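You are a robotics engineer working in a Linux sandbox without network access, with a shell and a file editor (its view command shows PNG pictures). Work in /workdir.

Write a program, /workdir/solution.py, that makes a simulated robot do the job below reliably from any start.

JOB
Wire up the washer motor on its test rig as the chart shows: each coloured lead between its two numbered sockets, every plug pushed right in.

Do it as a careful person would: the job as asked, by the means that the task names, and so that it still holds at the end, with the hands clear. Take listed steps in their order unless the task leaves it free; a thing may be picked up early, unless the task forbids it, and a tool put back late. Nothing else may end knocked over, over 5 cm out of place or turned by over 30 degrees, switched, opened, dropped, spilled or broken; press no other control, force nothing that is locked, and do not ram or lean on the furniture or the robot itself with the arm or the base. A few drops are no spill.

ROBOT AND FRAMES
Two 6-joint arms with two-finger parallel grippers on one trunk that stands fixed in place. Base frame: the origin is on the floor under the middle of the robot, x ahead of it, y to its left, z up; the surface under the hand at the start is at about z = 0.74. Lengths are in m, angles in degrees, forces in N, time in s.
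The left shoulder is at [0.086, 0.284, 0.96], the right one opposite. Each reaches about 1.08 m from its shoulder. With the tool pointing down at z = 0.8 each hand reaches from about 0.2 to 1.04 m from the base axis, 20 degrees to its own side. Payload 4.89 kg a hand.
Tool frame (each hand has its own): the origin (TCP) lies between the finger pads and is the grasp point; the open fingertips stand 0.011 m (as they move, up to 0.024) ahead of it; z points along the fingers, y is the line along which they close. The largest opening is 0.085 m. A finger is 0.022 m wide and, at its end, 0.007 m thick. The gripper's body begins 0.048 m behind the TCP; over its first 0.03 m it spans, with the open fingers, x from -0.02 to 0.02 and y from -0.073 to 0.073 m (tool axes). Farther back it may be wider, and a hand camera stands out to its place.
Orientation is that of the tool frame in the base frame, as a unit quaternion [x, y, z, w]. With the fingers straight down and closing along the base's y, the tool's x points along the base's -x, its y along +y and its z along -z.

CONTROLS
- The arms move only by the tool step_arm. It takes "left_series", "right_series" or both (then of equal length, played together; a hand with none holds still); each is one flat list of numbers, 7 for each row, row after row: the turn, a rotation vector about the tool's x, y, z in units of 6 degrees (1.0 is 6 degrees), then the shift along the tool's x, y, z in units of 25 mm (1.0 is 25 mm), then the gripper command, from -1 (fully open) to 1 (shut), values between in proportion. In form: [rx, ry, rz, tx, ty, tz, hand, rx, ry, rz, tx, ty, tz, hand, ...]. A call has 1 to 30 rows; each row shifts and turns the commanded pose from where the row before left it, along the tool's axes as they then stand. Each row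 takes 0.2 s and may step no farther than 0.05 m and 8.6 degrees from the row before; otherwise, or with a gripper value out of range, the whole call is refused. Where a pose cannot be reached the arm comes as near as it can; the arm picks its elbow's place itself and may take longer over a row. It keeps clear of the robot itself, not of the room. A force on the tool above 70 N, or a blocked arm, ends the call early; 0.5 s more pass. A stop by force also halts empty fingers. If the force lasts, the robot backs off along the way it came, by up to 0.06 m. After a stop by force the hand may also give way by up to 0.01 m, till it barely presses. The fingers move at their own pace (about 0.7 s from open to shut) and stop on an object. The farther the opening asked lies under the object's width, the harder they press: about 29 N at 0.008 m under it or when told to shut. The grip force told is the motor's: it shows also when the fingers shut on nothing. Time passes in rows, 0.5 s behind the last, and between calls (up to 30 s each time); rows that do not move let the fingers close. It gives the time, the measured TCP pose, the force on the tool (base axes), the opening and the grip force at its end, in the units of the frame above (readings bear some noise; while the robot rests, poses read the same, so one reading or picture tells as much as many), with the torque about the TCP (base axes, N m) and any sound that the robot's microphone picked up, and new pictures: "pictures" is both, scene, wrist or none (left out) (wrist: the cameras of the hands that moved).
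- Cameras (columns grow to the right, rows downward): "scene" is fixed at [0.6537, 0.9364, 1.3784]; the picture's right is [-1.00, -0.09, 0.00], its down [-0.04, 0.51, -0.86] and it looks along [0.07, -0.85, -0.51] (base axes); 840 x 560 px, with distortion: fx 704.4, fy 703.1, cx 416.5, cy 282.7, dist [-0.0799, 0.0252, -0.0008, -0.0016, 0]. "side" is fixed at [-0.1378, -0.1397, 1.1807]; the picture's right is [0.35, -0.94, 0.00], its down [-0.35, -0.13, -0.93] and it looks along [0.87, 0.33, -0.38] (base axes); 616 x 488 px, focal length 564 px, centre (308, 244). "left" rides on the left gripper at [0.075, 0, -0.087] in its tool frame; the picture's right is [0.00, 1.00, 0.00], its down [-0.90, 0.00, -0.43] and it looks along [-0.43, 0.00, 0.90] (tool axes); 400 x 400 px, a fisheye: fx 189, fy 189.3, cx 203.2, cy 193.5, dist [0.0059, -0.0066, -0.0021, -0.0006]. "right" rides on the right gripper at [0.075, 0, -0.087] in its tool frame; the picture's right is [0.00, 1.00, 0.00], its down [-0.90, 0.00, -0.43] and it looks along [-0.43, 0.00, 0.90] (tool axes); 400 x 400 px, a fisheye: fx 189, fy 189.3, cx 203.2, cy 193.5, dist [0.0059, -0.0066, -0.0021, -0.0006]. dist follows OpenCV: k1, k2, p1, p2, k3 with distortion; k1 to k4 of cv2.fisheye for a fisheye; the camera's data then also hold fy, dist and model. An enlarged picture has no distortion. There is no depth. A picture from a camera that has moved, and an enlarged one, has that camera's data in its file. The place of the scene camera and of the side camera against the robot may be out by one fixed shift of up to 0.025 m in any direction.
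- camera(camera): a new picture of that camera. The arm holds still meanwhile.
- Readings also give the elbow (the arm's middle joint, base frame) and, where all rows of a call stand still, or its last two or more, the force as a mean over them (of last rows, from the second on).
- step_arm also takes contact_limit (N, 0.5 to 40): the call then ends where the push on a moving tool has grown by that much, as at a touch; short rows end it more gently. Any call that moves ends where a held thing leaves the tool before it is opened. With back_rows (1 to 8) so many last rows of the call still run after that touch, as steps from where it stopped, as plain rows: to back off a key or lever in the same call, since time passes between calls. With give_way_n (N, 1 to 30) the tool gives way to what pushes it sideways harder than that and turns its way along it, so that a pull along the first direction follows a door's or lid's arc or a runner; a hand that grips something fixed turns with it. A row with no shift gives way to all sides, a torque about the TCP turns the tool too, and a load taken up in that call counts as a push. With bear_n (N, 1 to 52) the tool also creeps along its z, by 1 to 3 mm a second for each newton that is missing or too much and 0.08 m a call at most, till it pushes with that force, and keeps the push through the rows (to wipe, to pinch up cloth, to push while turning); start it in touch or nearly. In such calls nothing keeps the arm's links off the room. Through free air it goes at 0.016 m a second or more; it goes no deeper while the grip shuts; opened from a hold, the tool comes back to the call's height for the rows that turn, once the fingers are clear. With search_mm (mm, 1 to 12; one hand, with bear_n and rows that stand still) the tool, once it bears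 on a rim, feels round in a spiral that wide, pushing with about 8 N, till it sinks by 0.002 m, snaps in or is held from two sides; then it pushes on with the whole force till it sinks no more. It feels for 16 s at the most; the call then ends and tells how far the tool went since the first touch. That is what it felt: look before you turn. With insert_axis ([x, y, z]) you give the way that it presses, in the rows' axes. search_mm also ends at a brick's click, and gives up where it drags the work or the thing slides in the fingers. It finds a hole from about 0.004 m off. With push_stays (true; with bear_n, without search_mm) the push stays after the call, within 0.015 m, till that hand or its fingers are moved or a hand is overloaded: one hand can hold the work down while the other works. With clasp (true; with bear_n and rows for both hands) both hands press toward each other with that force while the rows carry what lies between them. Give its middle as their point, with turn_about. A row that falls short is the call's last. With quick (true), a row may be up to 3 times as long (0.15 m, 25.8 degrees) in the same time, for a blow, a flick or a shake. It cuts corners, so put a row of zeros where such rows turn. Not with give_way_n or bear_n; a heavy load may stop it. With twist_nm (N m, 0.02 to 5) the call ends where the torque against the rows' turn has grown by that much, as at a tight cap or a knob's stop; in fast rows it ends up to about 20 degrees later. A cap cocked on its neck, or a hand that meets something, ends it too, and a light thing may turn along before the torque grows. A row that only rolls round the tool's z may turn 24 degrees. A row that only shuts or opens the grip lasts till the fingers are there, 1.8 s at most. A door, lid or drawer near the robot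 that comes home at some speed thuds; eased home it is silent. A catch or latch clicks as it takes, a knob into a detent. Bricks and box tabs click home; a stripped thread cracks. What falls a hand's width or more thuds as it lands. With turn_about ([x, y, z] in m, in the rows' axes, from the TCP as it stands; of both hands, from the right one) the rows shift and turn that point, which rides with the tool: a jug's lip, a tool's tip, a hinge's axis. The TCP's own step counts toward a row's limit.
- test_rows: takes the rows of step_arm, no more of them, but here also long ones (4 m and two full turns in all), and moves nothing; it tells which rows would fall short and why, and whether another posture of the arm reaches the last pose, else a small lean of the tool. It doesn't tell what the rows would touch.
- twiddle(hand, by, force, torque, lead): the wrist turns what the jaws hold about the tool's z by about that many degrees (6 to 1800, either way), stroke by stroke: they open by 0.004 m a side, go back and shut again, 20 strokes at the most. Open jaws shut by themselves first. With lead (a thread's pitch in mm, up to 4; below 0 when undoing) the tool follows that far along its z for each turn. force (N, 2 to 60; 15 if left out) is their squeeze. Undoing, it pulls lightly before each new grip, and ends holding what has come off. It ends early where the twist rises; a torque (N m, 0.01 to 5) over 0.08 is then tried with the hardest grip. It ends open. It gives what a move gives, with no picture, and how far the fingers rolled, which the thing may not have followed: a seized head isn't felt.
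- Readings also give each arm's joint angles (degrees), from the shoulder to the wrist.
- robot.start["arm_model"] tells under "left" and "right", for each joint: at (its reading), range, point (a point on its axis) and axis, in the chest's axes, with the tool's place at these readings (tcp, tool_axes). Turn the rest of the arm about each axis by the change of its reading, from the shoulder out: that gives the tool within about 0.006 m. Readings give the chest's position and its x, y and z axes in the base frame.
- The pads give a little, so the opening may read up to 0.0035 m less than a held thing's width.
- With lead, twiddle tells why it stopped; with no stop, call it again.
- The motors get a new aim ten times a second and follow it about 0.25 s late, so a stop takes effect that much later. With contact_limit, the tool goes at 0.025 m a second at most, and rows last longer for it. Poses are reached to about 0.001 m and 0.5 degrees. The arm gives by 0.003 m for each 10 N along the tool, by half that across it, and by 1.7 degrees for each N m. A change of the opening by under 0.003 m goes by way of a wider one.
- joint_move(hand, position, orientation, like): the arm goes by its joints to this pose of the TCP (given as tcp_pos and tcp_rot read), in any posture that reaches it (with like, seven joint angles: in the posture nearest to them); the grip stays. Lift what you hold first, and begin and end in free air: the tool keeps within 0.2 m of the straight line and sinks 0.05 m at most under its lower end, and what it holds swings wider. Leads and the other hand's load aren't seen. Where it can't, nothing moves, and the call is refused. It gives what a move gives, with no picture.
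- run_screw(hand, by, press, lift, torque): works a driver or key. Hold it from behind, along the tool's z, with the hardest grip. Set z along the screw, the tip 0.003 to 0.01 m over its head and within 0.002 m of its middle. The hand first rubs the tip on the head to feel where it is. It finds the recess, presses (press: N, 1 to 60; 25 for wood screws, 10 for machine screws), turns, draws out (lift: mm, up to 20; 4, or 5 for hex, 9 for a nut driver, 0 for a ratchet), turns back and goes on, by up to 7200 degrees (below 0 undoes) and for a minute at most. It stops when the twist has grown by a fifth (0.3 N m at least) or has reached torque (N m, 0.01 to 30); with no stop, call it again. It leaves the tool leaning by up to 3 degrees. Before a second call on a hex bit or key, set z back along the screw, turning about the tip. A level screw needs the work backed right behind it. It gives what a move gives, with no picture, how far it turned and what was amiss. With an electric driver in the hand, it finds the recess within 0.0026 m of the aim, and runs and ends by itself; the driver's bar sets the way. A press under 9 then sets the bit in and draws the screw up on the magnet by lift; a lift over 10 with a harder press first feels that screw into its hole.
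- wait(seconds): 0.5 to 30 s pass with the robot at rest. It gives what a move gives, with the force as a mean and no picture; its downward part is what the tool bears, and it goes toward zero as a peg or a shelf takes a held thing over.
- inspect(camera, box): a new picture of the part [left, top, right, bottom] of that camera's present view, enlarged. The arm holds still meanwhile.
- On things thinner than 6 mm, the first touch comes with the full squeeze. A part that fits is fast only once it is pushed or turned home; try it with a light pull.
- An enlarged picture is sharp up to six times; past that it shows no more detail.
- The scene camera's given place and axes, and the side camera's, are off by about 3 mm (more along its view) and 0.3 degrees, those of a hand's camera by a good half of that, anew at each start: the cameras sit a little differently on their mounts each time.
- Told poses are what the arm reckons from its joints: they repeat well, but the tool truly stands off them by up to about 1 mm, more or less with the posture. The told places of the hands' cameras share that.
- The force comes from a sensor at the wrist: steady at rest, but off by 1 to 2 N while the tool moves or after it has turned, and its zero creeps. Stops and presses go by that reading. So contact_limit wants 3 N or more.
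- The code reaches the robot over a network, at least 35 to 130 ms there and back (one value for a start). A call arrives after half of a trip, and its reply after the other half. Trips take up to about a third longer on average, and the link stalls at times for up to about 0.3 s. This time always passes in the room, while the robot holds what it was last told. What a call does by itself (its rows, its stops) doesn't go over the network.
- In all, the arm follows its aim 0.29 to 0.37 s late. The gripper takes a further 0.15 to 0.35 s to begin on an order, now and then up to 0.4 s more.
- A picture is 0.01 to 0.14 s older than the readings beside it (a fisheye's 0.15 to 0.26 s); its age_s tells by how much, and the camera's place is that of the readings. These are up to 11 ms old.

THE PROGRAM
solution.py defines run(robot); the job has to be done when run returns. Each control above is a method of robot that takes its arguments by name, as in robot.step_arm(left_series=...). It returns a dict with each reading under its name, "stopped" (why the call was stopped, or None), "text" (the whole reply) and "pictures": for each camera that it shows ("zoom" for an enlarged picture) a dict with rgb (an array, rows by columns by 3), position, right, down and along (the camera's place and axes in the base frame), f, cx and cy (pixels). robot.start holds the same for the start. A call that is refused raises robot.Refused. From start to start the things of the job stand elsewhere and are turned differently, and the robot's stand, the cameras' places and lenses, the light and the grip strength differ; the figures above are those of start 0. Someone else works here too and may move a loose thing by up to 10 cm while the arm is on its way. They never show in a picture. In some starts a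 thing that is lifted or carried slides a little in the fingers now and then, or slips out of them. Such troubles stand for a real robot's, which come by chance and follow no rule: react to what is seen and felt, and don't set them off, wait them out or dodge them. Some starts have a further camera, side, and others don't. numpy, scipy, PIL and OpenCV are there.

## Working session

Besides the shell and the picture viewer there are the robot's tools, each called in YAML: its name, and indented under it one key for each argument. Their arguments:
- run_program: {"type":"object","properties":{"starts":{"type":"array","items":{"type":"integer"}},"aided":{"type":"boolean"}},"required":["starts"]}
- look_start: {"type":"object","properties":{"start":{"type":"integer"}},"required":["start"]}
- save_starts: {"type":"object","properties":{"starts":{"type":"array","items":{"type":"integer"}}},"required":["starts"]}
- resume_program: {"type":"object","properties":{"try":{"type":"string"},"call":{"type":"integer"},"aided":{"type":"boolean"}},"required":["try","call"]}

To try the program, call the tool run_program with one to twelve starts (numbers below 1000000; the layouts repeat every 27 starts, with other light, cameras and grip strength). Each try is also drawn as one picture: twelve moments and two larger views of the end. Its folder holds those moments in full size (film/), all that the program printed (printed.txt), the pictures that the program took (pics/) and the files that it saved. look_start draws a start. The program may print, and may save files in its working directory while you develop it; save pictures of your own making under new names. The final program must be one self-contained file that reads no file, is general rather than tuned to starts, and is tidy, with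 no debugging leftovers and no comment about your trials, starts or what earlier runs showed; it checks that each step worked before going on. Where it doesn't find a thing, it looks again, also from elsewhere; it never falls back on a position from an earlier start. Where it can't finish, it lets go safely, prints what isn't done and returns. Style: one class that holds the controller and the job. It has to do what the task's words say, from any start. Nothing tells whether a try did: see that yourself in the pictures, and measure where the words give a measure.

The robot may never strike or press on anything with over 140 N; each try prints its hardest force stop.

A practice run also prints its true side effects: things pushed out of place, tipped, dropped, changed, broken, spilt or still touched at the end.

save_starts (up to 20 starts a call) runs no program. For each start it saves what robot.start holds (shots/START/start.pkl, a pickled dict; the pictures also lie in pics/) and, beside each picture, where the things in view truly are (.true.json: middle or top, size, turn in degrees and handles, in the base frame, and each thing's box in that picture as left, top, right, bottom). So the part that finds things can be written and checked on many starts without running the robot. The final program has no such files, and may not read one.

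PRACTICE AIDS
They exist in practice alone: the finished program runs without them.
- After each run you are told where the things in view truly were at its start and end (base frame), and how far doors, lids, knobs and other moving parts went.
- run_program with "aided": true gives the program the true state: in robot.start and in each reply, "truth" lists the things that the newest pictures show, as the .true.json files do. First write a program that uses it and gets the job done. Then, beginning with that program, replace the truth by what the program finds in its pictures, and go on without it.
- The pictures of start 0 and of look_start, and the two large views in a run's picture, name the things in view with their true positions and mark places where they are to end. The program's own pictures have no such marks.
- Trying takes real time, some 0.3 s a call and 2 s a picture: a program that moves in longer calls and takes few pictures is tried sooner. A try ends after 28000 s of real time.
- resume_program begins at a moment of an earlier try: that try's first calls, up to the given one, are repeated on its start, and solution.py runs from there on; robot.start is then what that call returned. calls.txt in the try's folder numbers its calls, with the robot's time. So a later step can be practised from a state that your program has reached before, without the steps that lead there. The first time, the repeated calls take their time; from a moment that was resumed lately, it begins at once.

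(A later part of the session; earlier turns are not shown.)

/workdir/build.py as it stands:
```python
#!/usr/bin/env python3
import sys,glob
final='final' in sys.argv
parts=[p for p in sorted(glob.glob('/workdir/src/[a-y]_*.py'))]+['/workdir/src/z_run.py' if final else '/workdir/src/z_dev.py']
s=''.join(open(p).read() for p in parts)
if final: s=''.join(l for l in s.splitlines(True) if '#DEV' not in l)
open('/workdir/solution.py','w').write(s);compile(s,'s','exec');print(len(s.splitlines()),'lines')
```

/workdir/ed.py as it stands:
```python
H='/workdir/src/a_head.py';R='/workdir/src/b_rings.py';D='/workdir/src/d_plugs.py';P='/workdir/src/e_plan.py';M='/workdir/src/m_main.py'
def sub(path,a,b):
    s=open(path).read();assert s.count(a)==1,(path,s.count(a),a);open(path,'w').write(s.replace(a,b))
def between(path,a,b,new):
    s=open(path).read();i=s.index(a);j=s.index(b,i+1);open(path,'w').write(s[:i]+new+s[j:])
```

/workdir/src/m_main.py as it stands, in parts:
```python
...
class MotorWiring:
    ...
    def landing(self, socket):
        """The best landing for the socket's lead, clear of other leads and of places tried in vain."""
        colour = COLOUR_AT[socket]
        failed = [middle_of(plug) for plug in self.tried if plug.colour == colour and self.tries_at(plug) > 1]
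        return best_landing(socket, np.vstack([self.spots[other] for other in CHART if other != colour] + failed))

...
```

```bash
cd /workdir && cat src/c_arm.py src/d_plugs.py
```

```text
# ---------------------------------------------------------------- the arm's reach

def arm_chain(model, angles):
    """The tool's pose in the chest's frame at these joint angles, and its Jacobian."""
    moved, lines = Pose(np.zeros(3), np.eye(3)), []
    for point, axis, angle in zip(np.array(model["point"]), np.array(model["axis"]),
                                  angles - model["at"]):
        lines.append((carry(moved, point), moved.rot @ axis))
        rot = turn(angle * axis)
        moved = chain(moved, Pose(point - rot @ point, rot))
    tool = chain(moved, Pose(np.array(model["tcp"]), np.transpose(model["tool_axes"])))
    return tool, np.transpose([[*np.cross(axis, tool.pos - point), *axis] for point, axis in lines])


def solve_arm(model, goal):
    """Joint angles for a pose in the chest's frame, clear of the joints' ends, or None."""
    low, high = np.transpose(model["range"]) + [JOINT_MARGINS, -JOINT_MARGINS]
    angles = np.array(model["at"])
    for _ in range(30):
        tool, jacobian = arm_chain(model, angles)
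        miss = np.r_[goal.pos - tool.pos, tool.rot @ np.radians(turn_between(tool.rot, goal.rot))]
        if np.linalg.norm(miss) < MM:
            return angles if low[-1] < wrap(angles[-1]) < high[-1] else None
        step = np.degrees(np.linalg.lstsq(jacobian, miss, rcond=1e-4)[0])
        angles += step * min(1, 25 / abs(step).max())
        angles[:-1] = angles.clip(low, high)[:-1]
    return None


# ---------------------------------------------------------------- seeing leads

def ramp(value, zero, one):
    return np.clip((value - zero) / (one - zero), 0, 1).astype(np.float32)


def disc(size):
    return cv2.getStructuringElement(cv2.MORPH_ELLIPSE, (size, size))


def make_view(rgb, pose, f, centre, depth):
    """A picture with, for each paint, a soft mask and an image in which its edges stand out."""
    def morph(image, operation, width):
        return cv2.morphologyEx(image, operation, disc(2 * round(width / 2 * f / depth - 0.5) + 1))

    smooth = cv2.GaussianBlur(rgb.astype(np.float32), (0, 0), 0.7) + 1
    grey = smooth.mean(axis=2)
    lit = grey >= np.median(grey)
    smooth /= np.median(smooth[lit] / grey[lit, None], axis=0)
    hue, saturation, top = cv2.split(cv2.cvtColor(smooth, cv2.COLOR_RGB2HSV))
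    bottom = smooth.min(axis=2)
    vivid = ramp(saturation, 0.15, 0.4) * ramp(top - bottom, 10, 24)
    nearest = np.argmin([abs((hue - h + 180) % 360 - 180) for h in HUES.values()], axis=0)
    masks = {paint: vivid * (nearest == k) for k, paint in enumerate(HUES)}
    contrasts = dict(masks, white=np.log(bottom) / 0.25, black=-np.log(top) / 0.6,
                     brass=vivid * ramp(abs(hue - 44), 20, 13))

    # Black and white are told from the grey bench by brightness, and from shadows by width.
    coarse = cv2.resize(grey, (50, 50), interpolation=cv2.INTER_NEAREST)
    bench = cv2.resize(percentile_filter(coarse, 62, min(25, round(6 * MM * f / depth))), grey.shape[::-1])
    dark = ramp(top / np.maximum(bench, np.median(grey)), 0.58, 0.43) * (1 - vivid)
    masks["black"] = morph(morph(dark, cv2.MORPH_CLOSE, 3 * MM), cv2.MORPH_OPEN, 2.8 * MM)
    beside = morph(bottom + 255 * np.maximum(vivid, masks["black"]), cv2.MORPH_OPEN, 16 * MM)
    bright = ramp(bottom / bench, 1.04, 1.14) * ramp(bottom / beside, 1.1, 1.25)
    masks["white"] = morph(bright, cv2.MORPH_OPEN, 1.5 * MM)
    return View(rgb, pose, f, centre, masks, contrasts)


def plug_score(view, colour, faces, axes, slack, pin=True):
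    """How well the outline of a plug in each of the poses fits the view, from 0 to 1.

    Compares the picture `slack` inside of the outline with the picture as far outside of it.
    """
    faces, axes = faces[:, None], axes[:, None]
    sight = unit(faces - view.pose.pos)
    side = unit(np.cross(axes, sight))
    ahead = np.cross(sight, side)
    squash = np.sum(axes * sight, axis=2, keepdims=True)
    across = np.cross(axes, side) * np.sign(squash)

    def outline_score(outline, paint):
        station, radius, angle = np.tile(outline, (2, 1)).T[..., None]
        cos = np.cos(np.radians(angle)) * np.repeat([[1], [-1]], len(outline), axis=0)
        sin = np.sin(np.radians(angle))
        points = faces + MM * (station * axes + radius * (cos * side + sin * across))
        normals = unit(sin * ahead + (abs(squash) + 0.05) * cos * side)
        inner, outer = (sample(view.contrasts[paint], project(view, points + way * slack * normals))
                        for way in (-1, 1))
        return np.tanh(1.5 * (inner - outer)).clip(-0.2).mean(axis=1) / np.tanh(1.5)

    spine = faces - MM * np.arange(3, 38, 4)[:, None] * axes
    body = (0.7 * outline_score(BODY_OUTLINE, colour)
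            + 0.3 * sample(view.masks[colour], project(view, spine)).mean(axis=1))
    return 0.7 * body + 0.3 * outline_score(PIN_OUTLINE, "brass") if pin else body


def find_plugs(view, colour):
    """The loose plugs of a colour in one view, taken to lie flat on the bench; the best first."""
    rows, cols = np.mgrid[:view.rgb.shape[0]:2, :view.rgb.shape[1]:2].reshape(2, -1)
    spots = on_plane(view, np.c_[cols, rows], 2, PLUG_RADIUS)
    pixel = (spots - view.pose.pos) @ view.pose.rot[:, 2] / view.f
    solid = cv2.morphologyEx(view.masks[colour], cv2.MORPH_CLOSE, np.ones((3, 3))) > 0.4
    depth, to_brass = (pixel * cv2.distanceTransform(np.uint8(mask), cv2.DIST_L2, 3)[rows, cols]
                       for mask in (solid, view.contrasts["brass"] < 0.3))
    spots = spots[(depth > 2.3 * MM) & (to_brass < 25 * MM) & (spots[:, 0] < 0.02)][:1500]
    if not len(spots):
        return []
    angles = np.radians(np.arange(0, 360, 7.5))
    axes = np.c_[np.cos(angles), np.sin(angles), 0 * angles]
    scores = np.array([plug_score(view, colour, spots + 12 * MM * axis, axis[None], 1.5 * MM)
                       for axis in axes])
    plugs = []
    while scores.max() > 0.45 and len(plugs) < 4:
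        way, spot = np.unravel_index(scores.argmax(), scores.shape)
        plugs.append(Plug(colour, spots[spot] + 12 * MM * axes[way], axes[way], scores.max()))
        apart = spots - spots[spot]
        along, aside = abs(apart @ axes[way]), abs(apart @ np.cross(Z, axes[way]))
        scores[:, (along < 25 * MM) & (aside < 7 * MM)] = 0
    return plugs


def fit_plug(views, plug, shift_spread, turn_spread, pull=0.0, pin=True):
    """The pose near the plug's that fits all views best, by a cross-entropy search.

    `pull` is the score lost for each square mm that the plug's middle strays.
    """
    side = unit(np.cross(Z, plug.axis))
    basis = np.array([plug.axis, side, np.cross(plug.axis, side)])

    def judge(p, slack):
        axes = unit(plug.axis + np.radians(p[:, 3:]) @ basis[1:])
        faces = plug.face + p[:, :3] @ basis + 15 * MM * (axes - plug.axis)
        scores = [plug_score(view, plug.colour, faces, axes, slack, pin) for view in views]
        return faces, axes, np.mean(scores, axis=0)

    random = np.random.default_rng(0)
    scale = np.r_[np.broadcast_to(shift_spread, 3), np.broadcast_to(turn_spread, 2)]
    mean, spread = np.zeros(5), np.eye(5)
    finest = max(0.3 * MM, 1.5 * np.linalg.norm(plug.face - views[0].pose.pos) / views[0].f)
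    for slack in np.geomspace(1.6 * MM, finest, 12):
        tries = random.multivariate_normal(mean, spread, 500)
        strayed = np.sum((tries * scale)[:, :3] ** 2, axis=1) / MM ** 2
        best = tries[np.argsort(judge(tries * scale, slack)[2] - pull * strayed)[-50:]]
        mean, spread = best.mean(axis=0), np.cov(best.T) + 0.1 * spread
    return Plug(plug.colour, *(value[0] for value in judge(mean[None] * scale, MM)))


def locate_plug(views, plug):
    """The pose in space of a plug that was found in the first of the views."""
    ends = project(views[0], plug.face + np.outer([12 * MM, -30 * MM], plug.axis))
    heights = np.arange(2, 70, 1.5) * MM
    fronts, backs = np.stack([on_plane(views[0], ends, 2, height) for height in heights], axis=1)
    axes = unit(fronts[:, None] - backs[None]).reshape(-1, 3)
    faces = (fronts[:, None] + backs[None]).reshape(-1, 3) / 2 + 9 * MM * axes
    best = np.argmax(sum(plug_score(view, plug.colour, faces, axes, 1.5 * MM) for view in views))
    return fit_plug(views, plug._replace(face=faces[best], axis=axes[best]), 1.5 * MM, 6)


def carve(views, middle, half_size):
    """The points over the bench that the views agree to be filled, for each paint."""
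    side = np.arange(-half_size, half_size, 1.5 * MM)
    heights = np.arange(2, 52, 2) * MM
    grid = np.stack(np.meshgrid(middle[0] + side, middle[1] + side, heights), axis=-1)
    points = grid[grid[..., 0] < -8 * MM]
    votes = np.zeros((len(points), 0), int)
    for view in views:
        layers = [np.full(view.rgb.shape[:2], 0.4)] + [view.masks[paint] for paint in PAINTS]
        labels = np.pad(np.argmax(layers, axis=0), 1, constant_values=-1)
        cols, rows = np.clip(np.round(project(view, points)) + 1, 0, len(labels) - 1).astype(int).T
        label = labels[rows, cols]
        points, votes = points[label != 0], np.c_[votes, label][label != 0]
    return {paint: points[np.sum(votes == k, axis=1) >= 2] for k, paint in enumerate(PAINTS, 1)}


def trace_cable(plug, points, longest):
    """Follows the cable from a plug through its filled points: length, place and direction."""
    place, axis, trace = plug.face - BODY_LENGTH * plug.axis, plug.axis, []
    for length in np.arange(BODY_LENGTH + 6 * MM, longest, 6 * MM):
        ahead = place - 6 * MM * axis
        offsets = points - ahead
        near = offsets[(abs(offsets @ axis) < 2 * MM) & (distance(offsets * (X + Y + Z / 2), 0) < 5 * MM)]
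        if len(near) > 3:
            ahead = ahead + near.mean(axis=0)
            axis = unit(2 * axis + unit(place - ahead))
            trace.append((length, ahead, axis))
        place = ahead
    return trace


def lead_mask(view, colour):
    """The pixels of a lead in a wide view, without fringes and specks."""
    mask = cv2.morphologyEx(np.uint8(view.masks[colour] > 0.4), cv2.MORPH_OPEN, disc(3))
    _, parts, stats, _ = cv2.connectedComponentsWithStats(mask)
    return mask * (stats[parts, cv2.CC_STAT_AREA] > 90)


def map_leads(views):
    """For each colour, the places on the bench that show it and the leads that lie across it."""
    spots, across = {colour: np.empty((0, 3)) for colour in CHART}, {colour: set() for colour in CHART}
    for view in views:
        places = on_plane(view, np.indices(view.rgb.shape[1::-1]).T, 2, PLUG_RADIUS)
        masks = {colour: lead_mask(view, colour) for colour in CHART}
        for colour, mask in masks.items():
            spots[colour] = np.vstack([spots[colour], places[mask > 0][::7]])
            gaps = (cv2.morphologyEx(mask, cv2.MORPH_CLOSE, disc(21)) > mask) & on_bench(places, -0.02)
            across[colour] |= {other for other in CHART if masks[other][gaps].sum() > 5}
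    return spots, across


def socket_gap(view, socket):
    """How far the chart's plug stands out of a socket; endless if the view does not show it."""
    gaps = np.arange(-2 * MM, PIN_LENGTH, 0.2 * MM)
    faces = SOCKETS[socket] - np.outer(gaps, X)
    scores = sum(plug_score(view, COLOUR_AT[socket], faces, X[None], slack, pin=False)
                 for slack in (0.6 * MM, 1.2 * MM)) / 2
    say("  gap", socket + 1, f"{gaps[scores.argmax()] / MM:.1f} {scores.max():.2f}")  #DEV
    return gaps[scores.argmax()] if scores.max() > 0.45 else np.inf
```

```bash
cd /workdir && cat src/e_plan.py src/z_run.py src/z_dev.py
```

```text
# ---------------------------------------------------------------- planning

def seated_shapes(sockets):
    """Points on the surfaces of the plugs that sit in these sockets."""
    shape = MM * np.array(list(product(range(-2, -28, -4), (-6, 0, 6), (0, 5))))
    return (SOCKETS[list(sockets), None] + shape).reshape(-1, 3)


def hand_is_clear(pose):
    """Whether the hand, apart from its fingertips, keeps off the bench and the rig."""
    x, _, z = carry(pose, HAND_HULL).T
    return z.min() > 0.02 and all(np.all((x < edge) | (z > height)) for edge, height in SKYLINE)


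def finger_gaps(pose, opening, points):
    """How far the points lie from the fingertips' way, from the fingers' sloping backs, and from
    the gap between the fingers."""
    x, y, z = carry(invert(pose), points).T
    up, out = FINGER_END - z, abs(y) - opening / 2
    off = np.maximum(abs(x) - FINGER_HALF_WIDTH, -up)
    outside = np.maximum(off, -out)
    return (np.maximum(outside, out - FINGER_THICKNESS),
            np.maximum(outside, out - FINGER_THICKNESS - 0.35 * up), np.maximum(off, out))


def fingers_fit(pose, opening, fixed):
    """Whether the hand keeps off the rig and off the seated plugs."""
    return (carry(pose, FINGERTIPS)[:, 0].max() < -3 * MM and hand_is_clear(pose)
            and np.all(np.min(finger_gaps(pose, opening, fixed), axis=0) > 0))


def pinching_pose(place, axis, tilt, roll):
    """The tool's pose with the fingertips on both sides of a place, just off the bench at least."""
    rot = hand_rot(heading_of(axis), np.degrees(np.arcsin(axis[2])) + tilt, roll)
    depth = 5 * MM - FINGER_HALF_WIDTH * abs(np.sin(np.radians(tilt)))
    pos = place - (FINGER_END - depth) * rot[:, 2]
    return Pose(pos + max(0, 0.3 * MM - carry(Pose(pos, rot), FINGERTIPS)[:, 2].min()) * Z, rot)


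def placing_pose(held, face, roll):
    """The tool's pose that puts the held plug at this place, square to the panel."""
    side = unit(Y - held.axis[1] * held.axis)
    rot = turn(roll * X) @ np.array([held.axis, side, np.cross(held.axis, side)])
    return Pose(face - rot @ held.face, rot)


def loop_depth(colours, place):
    """How far a place lies within the loop that one of these leads makes when it is wired."""
    depth = -np.inf
    for colour in colours:
        left, right = SOCKETS[SOCKETS_OF[colour], 1]
        radius = (left - right) / 2
        in_bend = max(0, -place[0] - (LEAD_LENGTH - np.pi * radius) / 2)
        depth = max(depth, radius - np.hypot(in_bend, place[1] - (left + right) / 2))
    return depth


def pinches(place, axis, openings, colour, filled, fixed):
    """Ways to put the fingers about a place on a lead, each with its tilt. What lies in the
    fingers' way makes the cost."""
    own = filled[colour]
    beside = np.vstack([filled[other] for other in CHART if other != colour]
                       + [own[abs((own - place) @ unit(np.cross(Z, axis))) > 7.5 * MM]])
    beside = beside[distance(beside[:, :2], place[:2]) < 0.04]
    for tilt, roll, opening in product((-20, -10, 0, 5, 10, 15, 20, 25, 30), (0, -6, 6), openings):
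        pose = pinching_pose(place, axis, tilt, roll)
        if fingers_fit(pose, opening, fixed):
            hits = ramp(np.transpose(finger_gaps(pose, opening, beside)), 1.5 * MM, -1.5 * MM)
            yield tilt, Grasp(np.max(hits * [1, 0.1, 1], axis=1).sum() / 40 + abs(roll) / 8, pose, opening, None)


def barrel_grasps(plug, filled, fixed):
    """Ways to take a plug by its barrel."""
    for length in (15 * MM, 18 * MM, 21 * MM):
        place = plug.face - length * plug.axis
        for tilt, grasp in pinches(place, plug.axis, (PICK_OPENING, 15.5 * MM), plug.colour, filled, fixed):
            cost = ((abs(tilt - 15) + max(0, 10 - tilt)) / 20 + (length - 15 * MM) / (20 * MM)
                    + (PICK_OPENING - grasp.opening) / (15 * MM))
            yield grasp._replace(cost=grasp.cost + cost)


def cable_grasps(plug, trace, filled, fixed, wired):
    """Ways to pull a plug by its cable to where the fingers were, from outside the wired loops."""
    for length, place, axis in trace:
        pull = (place - middle_of(plug)) * (X + Y)
        depth = max(loop_depth(wired, place + part * pull) for part in np.linspace(0, 1, 5))
        if length < BODY_LENGTH + FINGER_HALF_WIDTH or depth > 0 or not on_bench(place + pull * Y, -0.02):
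            continue
        for tilt, grasp in pinches(place, unit(axis * (X + Y)), (11 * MM,), plug.colour, filled, fixed):
            if fingers_fit(Pose(grasp.pose.pos + pull, grasp.pose.rot), grasp.opening, fixed):
                cost = abs(tilt) / 40 + length / 0.4 + 0.5 * ramp(depth, -0.03, 0)
                yield grasp._replace(cost=grasp.cost + cost, pull=pull)


def first_plug(loose, spots, across, penalty):
    """The plug to take first, in the order of the leads that has the fewest in each other's way."""
    def hindrances(plug, other):
        """How much another lead hinders taking the plug: while it is loose, and once it is wired."""
        place, own = middle_of(plug), spots[plug.colour]
        crowds = ramp(distance(spots[other], place).min(initial=1), 18 * MM, 8 * MM)
        covers = ramp(loop_depth([other], place), -25 * MM, -8 * MM)
        covers_any = any(loop_depth([other], middle_of(twin)) > 0 for twin in loose if twin.colour == plug.colour)
        rear = own[distance(own, place) < 0.15, 0].min(initial=0)
        return (0.7 * crowds + 0.5 * (other in across[plug.colour]),
                0.2 * covers_any + covers * (0.8 + 0.5 * ramp(place[0], -0.12, -0.04) + ramp(rear, -0.2, -0.17)))

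    table = [{other: hindrances(plug, other) for other in CHART if other != plug.colour} for plug in loose]

    def cost_from(k, left):
        plug = loose[k]
        return (ramp(plug.score, 0.75, 0.45) + sum(cost for other, (cost, _) in table[k].items() if other in left)
                + max((cost for other, (_, cost) in table[k].items() if other not in left), default=0)
                + least_cost(left - {plug.colour}))

    @cache
    def least_cost(left):
        return min((cost_from(k, left) for k, plug in enumerate(loose) if plug.colour in left), default=0)

    colours = frozenset(plug.colour for plug in loose)
    say("  order", f"{least_cost(colours):.2f}")  #DEV
    return loose[np.argmin([cost_from(k, colours) + penalty(plug) for k, plug in enumerate(loose)])]


def fitting_socket(plug, loose, spots):
    """The socket that suits the way in which the plug's lead is bent; a lead keeps that bend."""
    pair = [plug] + [twin for twin in loose if twin.colour == plug.colour and twin is not plug]
    own = np.vstack([spots[plug.colour], plug.face])
    bend = own[np.argmin(sum(abs(distance(own, end.face) - 0.45 * LEAD_LENGTH) for end in pair))]
    aside = [(bend - end.face) @ np.cross(Z, end.axis) for end in pair] + [0]
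    return SOCKETS_OF[plug.colour][int(aside[0] > aside[1])]


def best_landing(socket, taken):
    """A free place for a lead's second plug while its first is in this socket.

    The place lies to the side of the second plug's own socket, so that the lead takes no twist.
    """
    side = np.sign(socket - PARTNER[socket])
    tree, landings = cKDTree(taken), []
    for x, y in product(np.arange(-0.205, -0.12, 0.01), np.arange(0.05, 0.18, 0.01)):
        place = np.array([x, SOCKETS[socket, 1] + side * y, PLUG_RADIUS])
        if np.hypot(x, y) < 0.235 and on_bench(place, 0.035):
            worth = min(tree.query(place)[0], 0.05) - 0.1 * np.hypot(x - BEHIND_LOOPS, y - 0.1)
            landings.append(Landing(worth, side, place))
    return max(landings, key=lambda landing: landing.worth)


def run(robot):
    MotorWiring(robot).run()
import time as _time
LOG, CALLS, SPENT = [], [0], {}
def plain(o):
    if isinstance(o, View): o = o._replace(rgb=cv2.imencode('.png', o.rgb)[1], masks=None, contrasts=None)
    if isinstance(o, tuple) and hasattr(o, '_fields'): return {'_t': type(o).__name__, **{k: plain(v) for k, v in zip(o._fields, o)}}
    if isinstance(o, (tuple, list)): return [plain(v) for v in o]
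    return o
def note(tag, *things): LOG.append([tag, CALLS[0], *plain(things)])
def say(*a): print(f'[{CALLS[0]}]', *a)
def heard(state):
    extra = [l for l in state['text'].splitlines() if not l.startswith(('left', 'right', 'time', 'chest', 'stops so far', 'heard: snap'))]
    if extra: say('   text:', ' | '.join(extra)[:300])
class suppress:
    def __init__(self, *kinds): self.kinds = kinds
    def __enter__(self): pass
    def __exit__(self, kind, error, tb):
        if kind and issubclass(kind, self.kinds): say('  SETBACK', error); return True
class Counting:
    def __init__(self, robot): self._r = robot; self.start = robot.start; self.Refused = robot.Refused
    def __getattr__(self, name):
        def call(**kw):
            CALLS[0] += 1
            t = _time.time(); r = getattr(self._r, name)(**kw); SPENT[name] = SPENT.get(name, 0) + _time.time() - t
            return r
        return call
def run(robot):
    import pickle, traceback
    np.set_printoptions(precision=1, suppress=True, linewidth=200)
    t0, c0 = _time.time(), _time.process_time()
    try:
        MotorWiring(Counting(robot)).run()
    except Exception:
        print('CRASH', traceback.format_exc())
    finally:
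        print('REAL', _time.time() - t0, 'CPU', _time.process_time() - c0, SPENT, _time.strftime('%X'))
        pickle.dump(LOG, open('log.pkl', 'wb'))
        print(' ' * 3000)
```

```bash
cd /workdir && cat src/m_main.py
```

```text
# ---------------------------------------------------------------- the job

class Setback(Exception):
    """A step did not work out."""


class MotorWiring:
    def __init__(self, robot):
        self.robot = robot
        self.state = dict(robot.start)
        self.rig = Pose(BENCH_HEIGHT * Z, np.eye(3))
        self.aim = {hand: self.reading(hand) for hand in ("left", "right")}
        self.lens = robot.start["pictures"]["left"]
        axes = Rotation.from_matrix([self.lens[way] for way in ("right", "down", "along")])
        self.camera = chain(invert(self.aim["left"]), Pose(self.lens["position"], axes.as_matrix().T))
        self.arm = robot.start["arm_model"]["left"]
        self.chest = Pose(np.array(self.state["chest position"]), np.transpose(self.state["chest axes"]))
        self.opening = PICK_OPENING
        self.snapped = False
        self.held = None        # the plug in the fingers, in the tool's frame
        self.spots = {}         # for each colour, where the bench showed it last
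        self.seated = set()     # sockets with their plug right in
        self.doubted = set()    # sockets to be looked at before going on
        self.tried = []         # loose plugs that the hand has gone for
        self.tries = Counter()  # for each lead, the tries since a plug of it went in

    # ------------------------------------------------------------ moving

    def reading(self, hand):
        return Pose(np.array(self.state[f"{hand}_tcp_pos"]),
                    Rotation.from_quat(self.state[f"{hand}_tcp_rot"]).as_matrix())

    def tool(self):
        return chain(invert(self.rig), self.reading("left"))

    def force(self):
        return self.state["left_wrist_force"] @ self.rig.rot

    def outward(self, point):
        """The heading in which the left arm stretches out when its hand is over the point."""
        base = np.array(self.arm["point"][0])
        aside = (base - self.arm["tcp"]) @ self.arm["axis"][1]
        way = point - carry(chain(invert(self.rig), self.chest), base)
        return heading_of(way) + np.degrees(np.arcsin(aside / max(np.hypot(*way[:2]), abs(aside))))

    def can_reach(self, pose):
        goal = chain(invert(self.chest), chain(self.rig, pose))
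        return hand_is_clear(pose) and solve_arm(self.arm, goal) is not None

    def play(self, poses, hand="left", step=0.048, **options):
        """Moves along straight lines through the poses and settles; False if stopped on the way."""
        grip = 1 - 2 * self.opening / MAX_OPENING
        rows = []
        for pose in poses:
            start, goal = self.aim[hand], chain(self.rig, pose)
            shift, twist = goal.pos - start.pos, turn_between(start.rot, goal.rot)
            count = int(max(np.linalg.norm(shift) / step, np.linalg.norm(twist) / 8.4) + 0.9999)
            for k in range(count):
                rot = start.rot @ turn(twist * k / count)
                rows.append([*twist / count / 6, *rot.T @ shift / count / 0.025, grip])
            self.aim[hand] = goal
        rows += [[0] * 6 + [grip]] * 3
        for first in range(0, len(rows), 30):
            series = {f"{hand}_series": np.ravel(rows[first:first + 30]).tolist()}
            self.state.update(self.robot.step_arm(**series, **options))
            self.listen()
            heard(self.state)  #DEV
            if self.state["stopped"]:
                self.aim[hand] = self.reading(hand)
                return False
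        return True

    def listen(self):
        """A plug snaps as it goes home, and pops as it is pulled out."""
        sounds = " ".join(line for line in self.state["text"].splitlines() if line.startswith("heard"))
        self.snapped |= "snap" in sounds
        if "pop" in sounds:
            self.doubted |= self.seated

    def move(self, *poses, hand="left", leeway=0.0, **options):
        """Goes through free air, makes sure that the hand has arrived and keeps the aim true."""
        for path in (poses, poses[-1:], poses[-1:]):
            if not self.play(path, hand, **options):
                raise Setback(self.state["stopped"])
            aim, now = self.aim[hand], self.reading(hand)
            shift, twist = now.pos - aim.pos, turn_between(aim.rot, now.rot)
            if np.linalg.norm(shift) < 3.5 * MM and np.linalg.norm(twist) < 1.2:
                self.aim[hand] = Pose(aim.pos + 0.3 * shift, aim.rot @ turn(0.3 * twist))
                return
            say("off aim", shift / MM, twist, poses[-1].pos / MM, self.force(), self.state["left_joint angles"])  #DEV
            self.aim[hand] = now
            if np.linalg.norm(shift) < leeway:
                return
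        raise Setback("the arm falls short of its aim")

    def shifted(self, shift):
        """The pose that the hand aims at, shifted."""
        aim = chain(invert(self.rig), self.aim["left"])
        return Pose(aim.pos + shift, aim.rot)

    def route(self, goal):
        """A way to the goal above the leads, on which the wrist stays within its range."""
        path = [Pose(pose.pos + max(0, TRAVEL_HEIGHT - pose.pos[2]) * Z, pose.rot)
                for pose in (self.shifted(0), goal)]
        wrist = [wrap(heading_of(pose.rot[:, 1]) - 90 - self.outward(pose.pos)) for pose in path]
        if np.ptp(wrist) > 110:
            midway = (path[0].pos + path[1].pos) / 2
            path.insert(1, Pose(midway, hand_rot(self.outward(midway) + np.mean(wrist), 20)))
        return path + [goal]

    def grip(self, opening):
        self.opening = opening
        self.play([])

    def expect_plug(self):
        if not GRIP_WIDTHS[0] < self.state["left_width"] < GRIP_WIDTHS[1]:
            raise Setback("the fingers do not hold the plug by its barrel")

    def let_go(self):
        """Opens the fingers, draws them out of whatever lies about them and backs off the rig."""
        self.held = None
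        if self.opening == 0:
            self.grip(max(self.state["left_width"] + 7 * MM, 13 * MM))
        aim = self.shifted(0)
        if aim.pos[2] < TRAVEL_HEIGHT - 0.01:
            back = -0.02 * aim.rot[:, 2]
            up = back * (X + Y) + (TRAVEL_HEIGHT - aim.pos[2]) * Z
            away = up + min(0, BEHIND_LOOPS - aim.pos[0]) * X
            self.move(self.shifted(back), self.shifted(up), self.shifted(away), step=0.02)
        self.opening = PICK_OPENING

    # ------------------------------------------------------------ looking

    def look(self, point, radius):
        """An enlarged picture of what lies about the point, from where the hand is."""
        pose = chain(self.tool(), self.camera)
        local = carry(invert(pose), point)
        off_axis = np.arctan2(np.hypot(*local[:2]), local[2])
        middle = [self.lens["cx"], self.lens["cy"]] + self.lens["f"] * off_axis * unit(local[:2])
        half = max(33, round(self.lens["f"] * np.arctan(radius / np.linalg.norm(local))))
        box = np.r_[middle.round() - half, middle.round() + half].clip(0, 399).astype(int)
        shot = self.robot.inspect(camera="left", box=box.tolist())["pictures"]["zoom"]
        return make_view(np.array(shot["rgb"]), pose, shot["f"], np.array([shot["cx"], shot["cy"]]), local[2])

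    def look_from(self, point, radius, away, heading, tilt, roll=0):
        """Looks at the point from this far away, or as nearly so as the arm's reach allows."""
        for lean, farther in product((0, 8, -8, 16, -16, 24, -24, 32, 40), (0, 0.04, 0.08)):
            rot = hand_rot(heading, tilt + lean, roll * (1 - abs(lean) / 60))
            pose = Pose(point - rot @ ((away + farther) * SIGHT + self.camera.pos), rot)
            if pose.pos[2] > TRAVEL_HEIGHT - 0.02 and self.can_reach(pose):
                self.move(*self.route(pose), leeway=0.05)
                return self.look(point, radius)
        raise Setback("the camera cannot be brought to look there")

    def spot_rig(self, eye, heading):
        """Looks for the row of sockets from a place over the bench, given in the base's axes."""
        self.rig = Pose(BENCH_HEIGHT * Z, np.eye(3))
        self.move(Pose(np.array([0.36, -0.5, 0.32]), hand_rot(0, 0)), hand="right")
        rot, places = hand_rot(heading, 30), []
        self.move(self.shifted(max(0, 0.28 - self.tool().pos[2]) * Z), Pose(eye - rot @ self.camera.pos, rot))
        for aside in (-0.33, 0.33):
            view = self.look(eye + rot @ (SIGHT + aside * Y), 0.38)
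            places += ring_candidates(view)
            note("find", view)  #DEV
        found = match_socket_row(places, eye)
        if not found:
            raise Setback("the row of sockets was not found")
        self.rig = chain(self.rig, found)

    def calibrate(self):
        """Measures the rig's pose and the camera's mount on the sockets, from many sides."""
        stands = ((0, 25, 0), (-30, 35, 0), (0, 40, 0), (30, 25, 0), (0, 35, -25), (-35, 25, 0),
                  (0, 15, 0), (35, 40, 0), (0, 35, 25), (-30, 40, 0), (20, 25, 0))
        views = [self.look_from(point, 0.06, 0.2, *stand)
                 for point, stand in zip(np.linspace(SOCKETS[0], SOCKETS[-1], len(stands)), stands)]
        rig, mount, seen, miss = adjust(views)
        note("cal", views)  #DEV
        say("calibrated", rig.pos / MM, mount.pos / MM, len(seen), miss / MM)  #DEV
        if len(seen) < len(SOCKETS) - 1 or miss > 0.3 * MM:
            raise Setback("the sockets could not be measured")
        self.rig, self.camera = chain(self.rig, rig), chain(self.camera, mount)
        note("rig", self.rig)  #DEV

    def seated_of(self, colour):
        return [socket for socket in SOCKETS_OF[colour] if socket in self.seated]

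    def leads_with(self, count):
        """The colours of the leads that have this many plugs in."""
        return [colour for colour in CHART if len(self.seated_of(colour)) == count]

    def tries_at(self, plug):
        return sum(other.colour == plug.colour and distance(middle_of(other), middle_of(plug)) < 15 * MM
                   for other in self.tried)

    def loose_in(self, view, colour):
        """The plugs of a colour that lie whole within the view and are none of the seated ones."""
        seated = on_plane(view, project(view, SOCKETS[self.seated_of(colour)] - 14 * MM * X), 2, PLUG_RADIUS)
        for plug in find_plugs(view, colour):
            ends = project(view, plug.face + np.outer([PIN_LENGTH, -BODY_LENGTH], plug.axis))
            if ends.min() > 0 and ends.max() < len(view.rgb) and np.all(distance(seated, middle_of(plug)) > 12 * MM):
                yield plug

    def survey(self):
        """The loose plugs on the bench, and for each lead those that lie across it.

        Looks again from other sides while a lead that is not wired shows no plug clearly.
        """
        finds = {colour: [] for colour in self.leads_with(0) + self.leads_with(1)}
        for radius, tilt, roll in ((0.15, 0, 0), (0.18, 0, 22), (0.18, 20, -22)):
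            row = sorted((0.04, -0.16, -0.36, -0.56), reverse=bool(self.tool().pos[1] > -0.26))
            views = [self.look_from(np.array([-0.14, y, 0]), radius, 0.47, 0, tilt, roll) for y in row]
            if not roll:
                self.spots, across = map_leads(views)
            for colour, view in product(finds, views):
                finds[colour] += self.loose_in(view, colour)
            note("survey" if not roll else "again", views, sum(finds.values(), []))  #DEV
            if all(any(plug.score > 0.62 for plug in plugs) for plugs in finds.values()):
                break
        loose = []
        for colour in finds:
            plugs = []
            for plug in sorted(finds[colour], key=lambda plug: 0.1 * self.tries_at(plug) - plug.score):
                if all(distance(middle_of(plug), middle_of(other)) > 10 * MM for other in plugs):
                    plugs.append(plug)
            loose += plugs[:2 - len(self.seated_of(colour))]
        return loose, across

    def examine(self, plug, radius):
        """Looks at a plug from four sides; gives its pose in space and what lies about it."""
        point = plug.face - (radius - 0.04) * plug.axis
        views = [self.look_from(point, radius, 3.7 * radius, self.outward(point), tilt, roll)
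                 for tilt, roll in ((-10, 0), (3, -25), (28, 0), (3, 25))]
        for _ in views:
            finds = [locate_plug(views, find) for find in self.loose_in(views[0], plug.colour)]
            note("examine", views, finds)  #DEV
            finds = [find for find in finds if find.score > 0.65 and distance(find.face, plug.face) < 0.04]
            if finds:
                found = min(finds, key=lambda find: distance(middle_of(find), middle_of(plug)) / 0.1 - find.score)
                return found, carve(views, point, radius - 0.01)
            views = views[1:] + views[:1]
        raise Setback("the plug is not where it was seen")

    def measure_held(self):
        """Finds how the plug sits in the fingers now."""
        self.expect_plug()
        tool = self.tool()
        expected = carry_plug(tool, self.held)
        view = self.look(middle_of(expected), 0.03)
        plug = fit_plug([view], expected, (3 * MM, 0.7 * MM, 3 * MM), (0.7, 6), pull=0.003)
        note("held", view, expected, plug)  #DEV
        say("  held", (plug.face - expected.face) / MM, np.degrees(plug.axis - expected.axis), f"{plug.score:.2f} w {self.state['left_width']}")  #DEV
        if plug.score < 0.45:
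            raise Setback("the plug is not seen in the fingers")
        self.held = carry_plug(invert(tool), plug)

    def measure_gaps(self, sockets, tilt, roll):
        """How far the plugs stand out of these sockets, as seen from one side."""
        gaps, middle = {}, np.full(3, np.inf)
        for socket in sorted(sockets):
            if distance(SOCKETS[socket], middle) > 0.055:
                middle = SOCKETS[socket] - [0.015, 0.045, 0]
                view = self.look_from(middle, 0.065, 0.24, 0, tilt, roll)
                note("check", view)  #DEV
            gaps[socket] = socket_gap(view, socket)
        return gaps

    # ------------------------------------------------------------ handling plugs

    def first_in_reach(self, grasps):
        for grasp in sorted(grasps, key=lambda grasp: grasp.cost):
            if self.can_reach(grasp.pose):
                return grasp
        raise Setback("the hand cannot get at the plug")

    def choose_grasp(self, plug):
        """Examines a loose plug; gives its pose and the best way to take it or to pull it clear.

        A loose lead within a wired loop lies under it, and lifting it would thread it through.
        Tries that failed make other grasps more welcome.
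        """
        wired, fixed = self.leads_with(2), seated_shapes(self.seated)
        begun, failed = bool(self.seated_of(plug.colour)), self.tries_at(plug)
        self.tried.append(plug)
        self.tries[plug.colour] += 1
        radius = 0.11 if not begun and (failed or loop_depth(wired, middle_of(plug)) > -0.01) else 0.075
        plug, filled = self.examine(plug, radius)
        threads = not begun and loop_depth(wired, plug.face - 20 * MM * plug.axis) > 0
        grasps = [(3 * threads, grasp) for grasp in barrel_grasps(plug, filled, fixed)]
        if not begun:
            trace = trace_cable(plug, filled[plug.colour], 2 * radius - 0.06)
            detour = 0.4 * self.tries[plug.colour] + 0.2 - 0.7 * failed
            grasps += [(detour, grasp) for grasp in cable_grasps(plug, trace, filled, fixed, wired)]
        random = np.random.default_rng(len(self.tried))
        grasp = self.first_in_reach(grasp._replace(cost=grasp.cost + extra + 0.2 * failed * random.random())
                                    for extra, grasp in grasps)
        say("  plug", plug.face / MM, f"head {heading_of(plug.axis):.0f} pitch {np.degrees(np.arcsin(plug.axis[2])):.0f} score {plug.score:.2f} cost {grasp.cost:.2f} open {grasp.opening / MM:.0f} in hand {carry_plug(invert(grasp.pose), plug).face / MM} tilt {np.degrees(np.arccos(min(1, -grasp.pose.rot[2, 2]))):.0f}", "THREADS" * int(threads), "" if grasp.pull is None else f"TUG {grasp.pull / MM}")  #DEV
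        return plug, grasp

    def pinch(self, plug, grasp):
        """Comes down to the grasp, if the plug is still in its place, and shuts the fingers."""
        self.opening, pose = grasp.opening, grasp.pose
        self.move(*self.route(Pose(pose.pos - 0.04 * pose.rot[:, 2], pose.rot)))
        if grasp.pull is None:
            view = self.look(middle_of(plug), 0.035)
            seen = fit_plug([view], plug, (MM, MM, 0.1 * MM), (2, 0.1), pull=0.003, pin=False)
            note("hover", view, plug, seen)  #DEV
            say("  hover", (seen.face - plug.face) / MM, f"{seen.score:.2f}")  #DEV
            if seen.score < 0.4 or distance(middle_of(seen), middle_of(plug)) > 2.5 * MM:
                raise Setback("the plug has moved")
        rest = self.force()  #DEV
        self.play([pose], step=5 * MM, contact_limit=8)
        say("  down", (self.tool().pos - pose.pos) / MM, self.force() - rest)  #DEV
        if distance(self.tool().pos, pose.pos) > 3.5 * MM:
            raise Setback("something is in the fingers' way")
        self.grip(0)
        say("  shut", self.state["left_width"], self.state["left_grasp_force"], self.force() - rest)  #DEV
        if self.state["left_width"] < MM:
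            raise Setback("the fingers closed on nothing")

    def take(self, plug, grasp):
        self.pinch(plug, grasp)
        self.expect_plug()
        held = carry_plug(invert(self.tool()), plug)
        self.held = held._replace(face=held.face * (X + Z), axis=unit(held.axis * (X + Z)))

    def take_at_socket(self, socket, gap):
        plug = Plug(COLOUR_AT[socket], SOCKETS[socket] - gap * X, X, 1)
        self.doubted.add(socket)
        self.take(plug, self.first_in_reach(
            Grasp(tilt, pinching_pose(plug.face - 15 * MM * X, X, tilt, 0), PICK_OPENING, None)
            for tilt in range(15, 36, 5)))

    def unplug(self, socket):
        self.take_at_socket(socket, 0)
        self.move(self.shifted(-(PIN_LENGTH + 9 * MM) * X), step=3 * MM, contact_limit=30)
        self.seated.discard(socket)
        self.measure_held()

    def tug(self, plug, grasp):
        """Draws a plug into the open by its cable."""
        self.pinch(plug, grasp)
        lift = 0.012 * Z
        self.move(self.shifted(lift), self.shifted(lift + grasp.pull), step=0.01, contact_limit=6)
        self.play([self.shifted(-0.7 * lift)], contact_limit=4)

    def landing(self, socket):
        """The best landing for the socket's lead, clear of other leads and of places tried in vain."""
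        colour = COLOUR_AT[socket]
        failed = [middle_of(plug) for plug in self.tried if plug.colour == colour and self.tries_at(plug) > 1]
        return best_landing(socket, np.vstack([self.spots[other] for other in CHART if other != colour] + failed))

    def hoist(self, socket):
        """Lifts the whole lead by the plug for this socket and lays its other plug down in the open."""
        landing, rot = self.landing(socket), hand_rot(0, 40)
        top = Pose(np.array([BEHIND_LOOPS + 0.01, self.tool().pos[1], HOIST_HEIGHT]), rot)
        say("  hoist", landing.place / MM, socket + 1, f"{landing.worth / MM:.0f}")  #DEV
        self.move(*self.route(top), step=0.025, contact_limit=6)
        self.expect_plug()
        # The hanging plug touches down behind the hand, which then draws the cable sideways.
        over = landing.place * (X + Y) + 0.03 * X
        self.move(Pose(over + HOIST_HEIGHT * Z, rot), step=0.02)
        self.move(Pose(over + TOUCHDOWN_HEIGHT * Z, rot),
                  Pose(over - 0.1 * landing.side * Y + (TRAVEL_HEIGHT + 0.03) * Z, rot), step=0.02)

    def offer(self, socket, gap):
        """The tool's pose with the held plug on the socket's axis, its barrel this far out."""
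        for roll in (0, 10, -10, 20, -20, 30, -30):
            pose = placing_pose(self.held, SOCKETS[socket], roll)
            if self.can_reach(pose) and carry(pose, FINGERTIPS)[:, 0].max() < -0.5 * MM:
                return Pose(pose.pos - gap * X, pose.rot)
        raise Setback("the plug sits badly in the fingers")

    def standing_out(self):
        """How far the held plug's barrel is from the panel."""
        return -carry(self.tool(), self.held.face)[0]

    def push_home(self, socket, rest):
        """Pushes the held plug on until it bears; True if it is right in then."""
        way = self.standing_out() + 4 * MM
        for _ in range(5):
            self.play([self.shifted(way * X)], step=3 * MM, contact_limit=25)
            say("  push", carry(self.tool(), self.held.face) / MM - SOCKETS[socket] / MM, self.force() - rest, self.snapped)  #DEV
            if (rest - self.force())[0] > SEATING_FORCE:
                break
            way = 1.5 * MM
        self.play([self.shifted((self.tool().pos - self.shifted(0).pos) * X)])
        return self.snapped or socket_gap(self.look(SOCKETS[socket] - 0.015 * X, 0.03), socket) < SEATED_GAP

    def insert(self, socket):
        """Puts the held plug into the socket; if that fails, the plug is drawn clear of it."""
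        self.move(*self.route(self.offer(socket, PIN_LENGTH + 9 * MM)), step=0.02)
        for _ in range(3):
            self.measure_held()
            self.move(self.offer(socket, PIN_LENGTH + 3 * MM), step=5 * MM)
            rest, self.snapped = self.force(), False
            self.doubted.add(socket)
            self.play([self.offer(socket, PIN_LENGTH - 4.5 * MM)], step=2.5 * MM, contact_limit=12)
            say("  enter", socket + 1, carry(self.tool(), self.held.face) / MM - SOCKETS[socket] / MM, self.force() - rest)  #DEV
            entered = (rest - self.force())[0] < 8 and not self.state["stopped"]
            if not entered:
                note("enter", self.look(SOCKETS[socket] - 0.015 * X, 0.02))  #DEV
                on_rim = self.standing_out()
                self.play([], bear_n=12, search_mm=5, insert_axis=self.held.axis.tolist())
                entered = self.standing_out() < on_rim - 1.5 * MM
            if entered and self.push_home(socket, rest):
                self.held = None
                self.seated.add(socket)
                self.doubted.discard(socket)
                self.tries[COLOUR_AT[socket]] = 0
                return
            self.play([self.shifted((self.standing_out() - PIN_LENGTH - 9 * MM) * X)], step=4 * MM)
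        raise Setback("the plug does not go into its socket")

    def set_down(self):
        """Lays what the fingers hold on the bench behind the loops, to be taken afresh."""
        place, heading = np.array([BEHIND_LOOPS, self.tool().pos[1], PLUG_RADIUS]), 0
        if self.seated_of(self.held.colour):
            landing = self.landing(*self.seated_of(self.held.colour))
            place, heading = landing.place, 80 * landing.side
        pose = pinching_pose(place + 2 * MM * Z, turn(heading * Z)[:, 0], 15, 0)
        self.held = None
        self.play(self.route(pose), step=0.02, contact_limit=6)

    def free_hand(self):
        if self.held and self.state["left_width"] > MM:
            self.set_down()
        self.let_go()

    # ------------------------------------------------------------ the whole job

    def find_rig(self):
        """True once the rig is found and measured."""
        for eye, heading in product(((0.5, 0.2, 0.36), (0.42, 0.25, 0.32), (0.5, 0.0, 0.36)), (-45, 0, 45)):
            with suppress(Setback, self.robot.Refused):
                self.spot_rig(np.array(eye), heading)
                self.calibrate()
                return True
        return False

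    def begin_lead(self, loose, across):
        """Takes up the next loose lead and puts its first plug in, or pulls that plug clear."""
        def penalty(plug):
            room = self.landing(fitting_socket(plug, loose, self.spots)).worth
            return 0.6 * self.tries_at(plug) + 0.3 * ramp(room, 0.035, 0.005)

        plug = first_plug(loose, self.spots, across, penalty)
        socket = fitting_socket(plug, loose, self.spots)
        say(f"STEP {plug.colour} 0", plug.face / MM, f"score {plug.score:.2f} loose {len(loose)}+{len(self.seated)} t {self.state['time']}")  #DEV
        plug, grasp = self.choose_grasp(plug)
        if grasp.pull is not None:
            self.tug(plug, grasp)
        else:
            self.take(plug, grasp)
            self.hoist(socket)
            self.insert(socket)

    def finish_lead(self, colour, loose):
        """Puts a lead's second plug in. If that cannot be had, the first is moved to the other
        socket instead, and the lead is laid out anew on the way."""
        socket = PARTNER[self.seated_of(colour)[0]]
        plug = next((plug for plug in loose if plug.colour == colour), None)
        say(f"STEP {colour} 1", plug and plug.face / MM, plug and f"score {plug.score:.2f}", f"loose {len(loose)}+{len(self.seated)} t {self.state['time']}")  #DEV
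        if plug and self.tries_at(plug) < 2 and self.tries[colour] < 4:
            self.take(*self.choose_grasp(plug))
        else:
            self.tries[colour] = 0
            self.unplug(PARTNER[socket])
            self.hoist(socket)
        self.insert(socket)

    def wire_next(self):
        """Works on the next plug; a lead that is begun is finished first."""
        loose, across = self.survey()
        if self.leads_with(1):
            self.finish_lead(self.leads_with(1)[0], loose)
        elif loose:
            self.begin_lead(loose, across)
        if not loose or len(self.seated) == len(SOCKETS):
            self.doubted = set(COLOUR_AT)

    def check_sockets(self):
        """Looks whether the doubted sockets have their plugs right in, from up to three sides,
        and pushes home the plugs that stand out."""
        gaps = dict.fromkeys(self.doubted, np.inf)
        for tilt, roll in ((0, 0), (10, 25), (10, -25)):
            seen = self.measure_gaps([socket for socket in gaps if gaps[socket] > SEATED_GAP], tilt, roll)
            gaps = {socket: min(gap, seen.get(socket, np.inf)) for socket, gap in gaps.items()}
        self.seated = self.seated - self.doubted | {socket for socket in gaps if gaps[socket] <= SEATED_GAP}
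        self.doubted = {socket for socket in gaps if SEATED_GAP < gaps[socket] < np.inf}
        for socket in sorted(self.doubted):
            say("  PRESS", socket + 1)  #DEV
            self.take_at_socket(socket, gaps[socket])
            self.push_home(socket, self.force())
            self.let_go()

    def wire_all(self):
        most, idle = 0, 0
        while idle < PATIENCE and (self.doubted or len(self.seated) < len(SOCKETS)):
            with suppress(Setback, self.robot.Refused):
                self.free_hand()
                if self.doubted:
                    self.check_sockets()
                else:
                    self.wire_next()
            most, idle = (len(self.seated), 0) if len(self.seated) > most else (most, idle + 1)

    def stand_back(self):
        for _ in range(3):
            with suppress(Setback, self.robot.Refused):
                self.free_hand()
                return self.move(*self.route(Pose(np.array([-0.28, -0.2, 0.3]), hand_rot(0, 0))))

    def run(self):
        if self.find_rig():
            self.wire_all()
            self.stand_back()
            self.survey()  #DEV
        for socket in sorted(set(COLOUR_AT) - self.seated):
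            print(f"Not done: the {COLOUR_AT[socket]} lead is not right in socket {socket + 1}.")
        for socket in sorted(self.seated & self.doubted):
            print(f"Not checked: the {COLOUR_AT[socket]} plug in socket {socket + 1}.")
        say("RESULT", len(self.seated), self.doubted, self.state["time"])  #DEV
```

```bash
cd /workdir && python3 - <<'E'
from ed import *
sub(M,"over = landing.place * (X + Y) + 0.03 * X","over = landing.place * (X + Y) + 0.04 * X + 0.008 * landing.side * Y")
E
./build.py && ls runs/012_start9 && cat sumr.sh seg.sh
```

```text
1181 lines
calls.txt
film
film.png
log.pkl
pics
printed.txt
solution.py
#!/bin/bash
# sumr.sh RUN : one block per start
for d in /workdir/runs/$(printf %03d $1)_*; do echo "== $(basename $d): $(grep -c STEP $d/printed.txt) steps; $(grep -h RESULT $d/printed.txt); $(grep -h REAL $d/printed.txt | cut -c1-9)"
awk '/STEP/{s=$1" "$3" "$4} /SETBACK|TUG|THREADS|PRESS|first touch|CRASH|Error|heard|off aim/{print "   " s " | " $0}' $d/printed.txt | sed -E 's/; the commanded pose.*//; s/ in hand \[[^]]*\]//; s/stopped in row [0-9]+ \(left hand\): //; s/ +/ /g' | cut -c1-${2:-150}; done
#!/bin/bash
# seg.sh RUN START lo hi
awk -F'[][]' -v a=$3 -v b=$4 '$2>=a && $2<=b' /workdir/runs/$(printf %03d $1)_start$2/printed.txt | sed -E 's/; the commanded pose.*//; s/ +/ /g' | cut -c1-${5:-190}
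```

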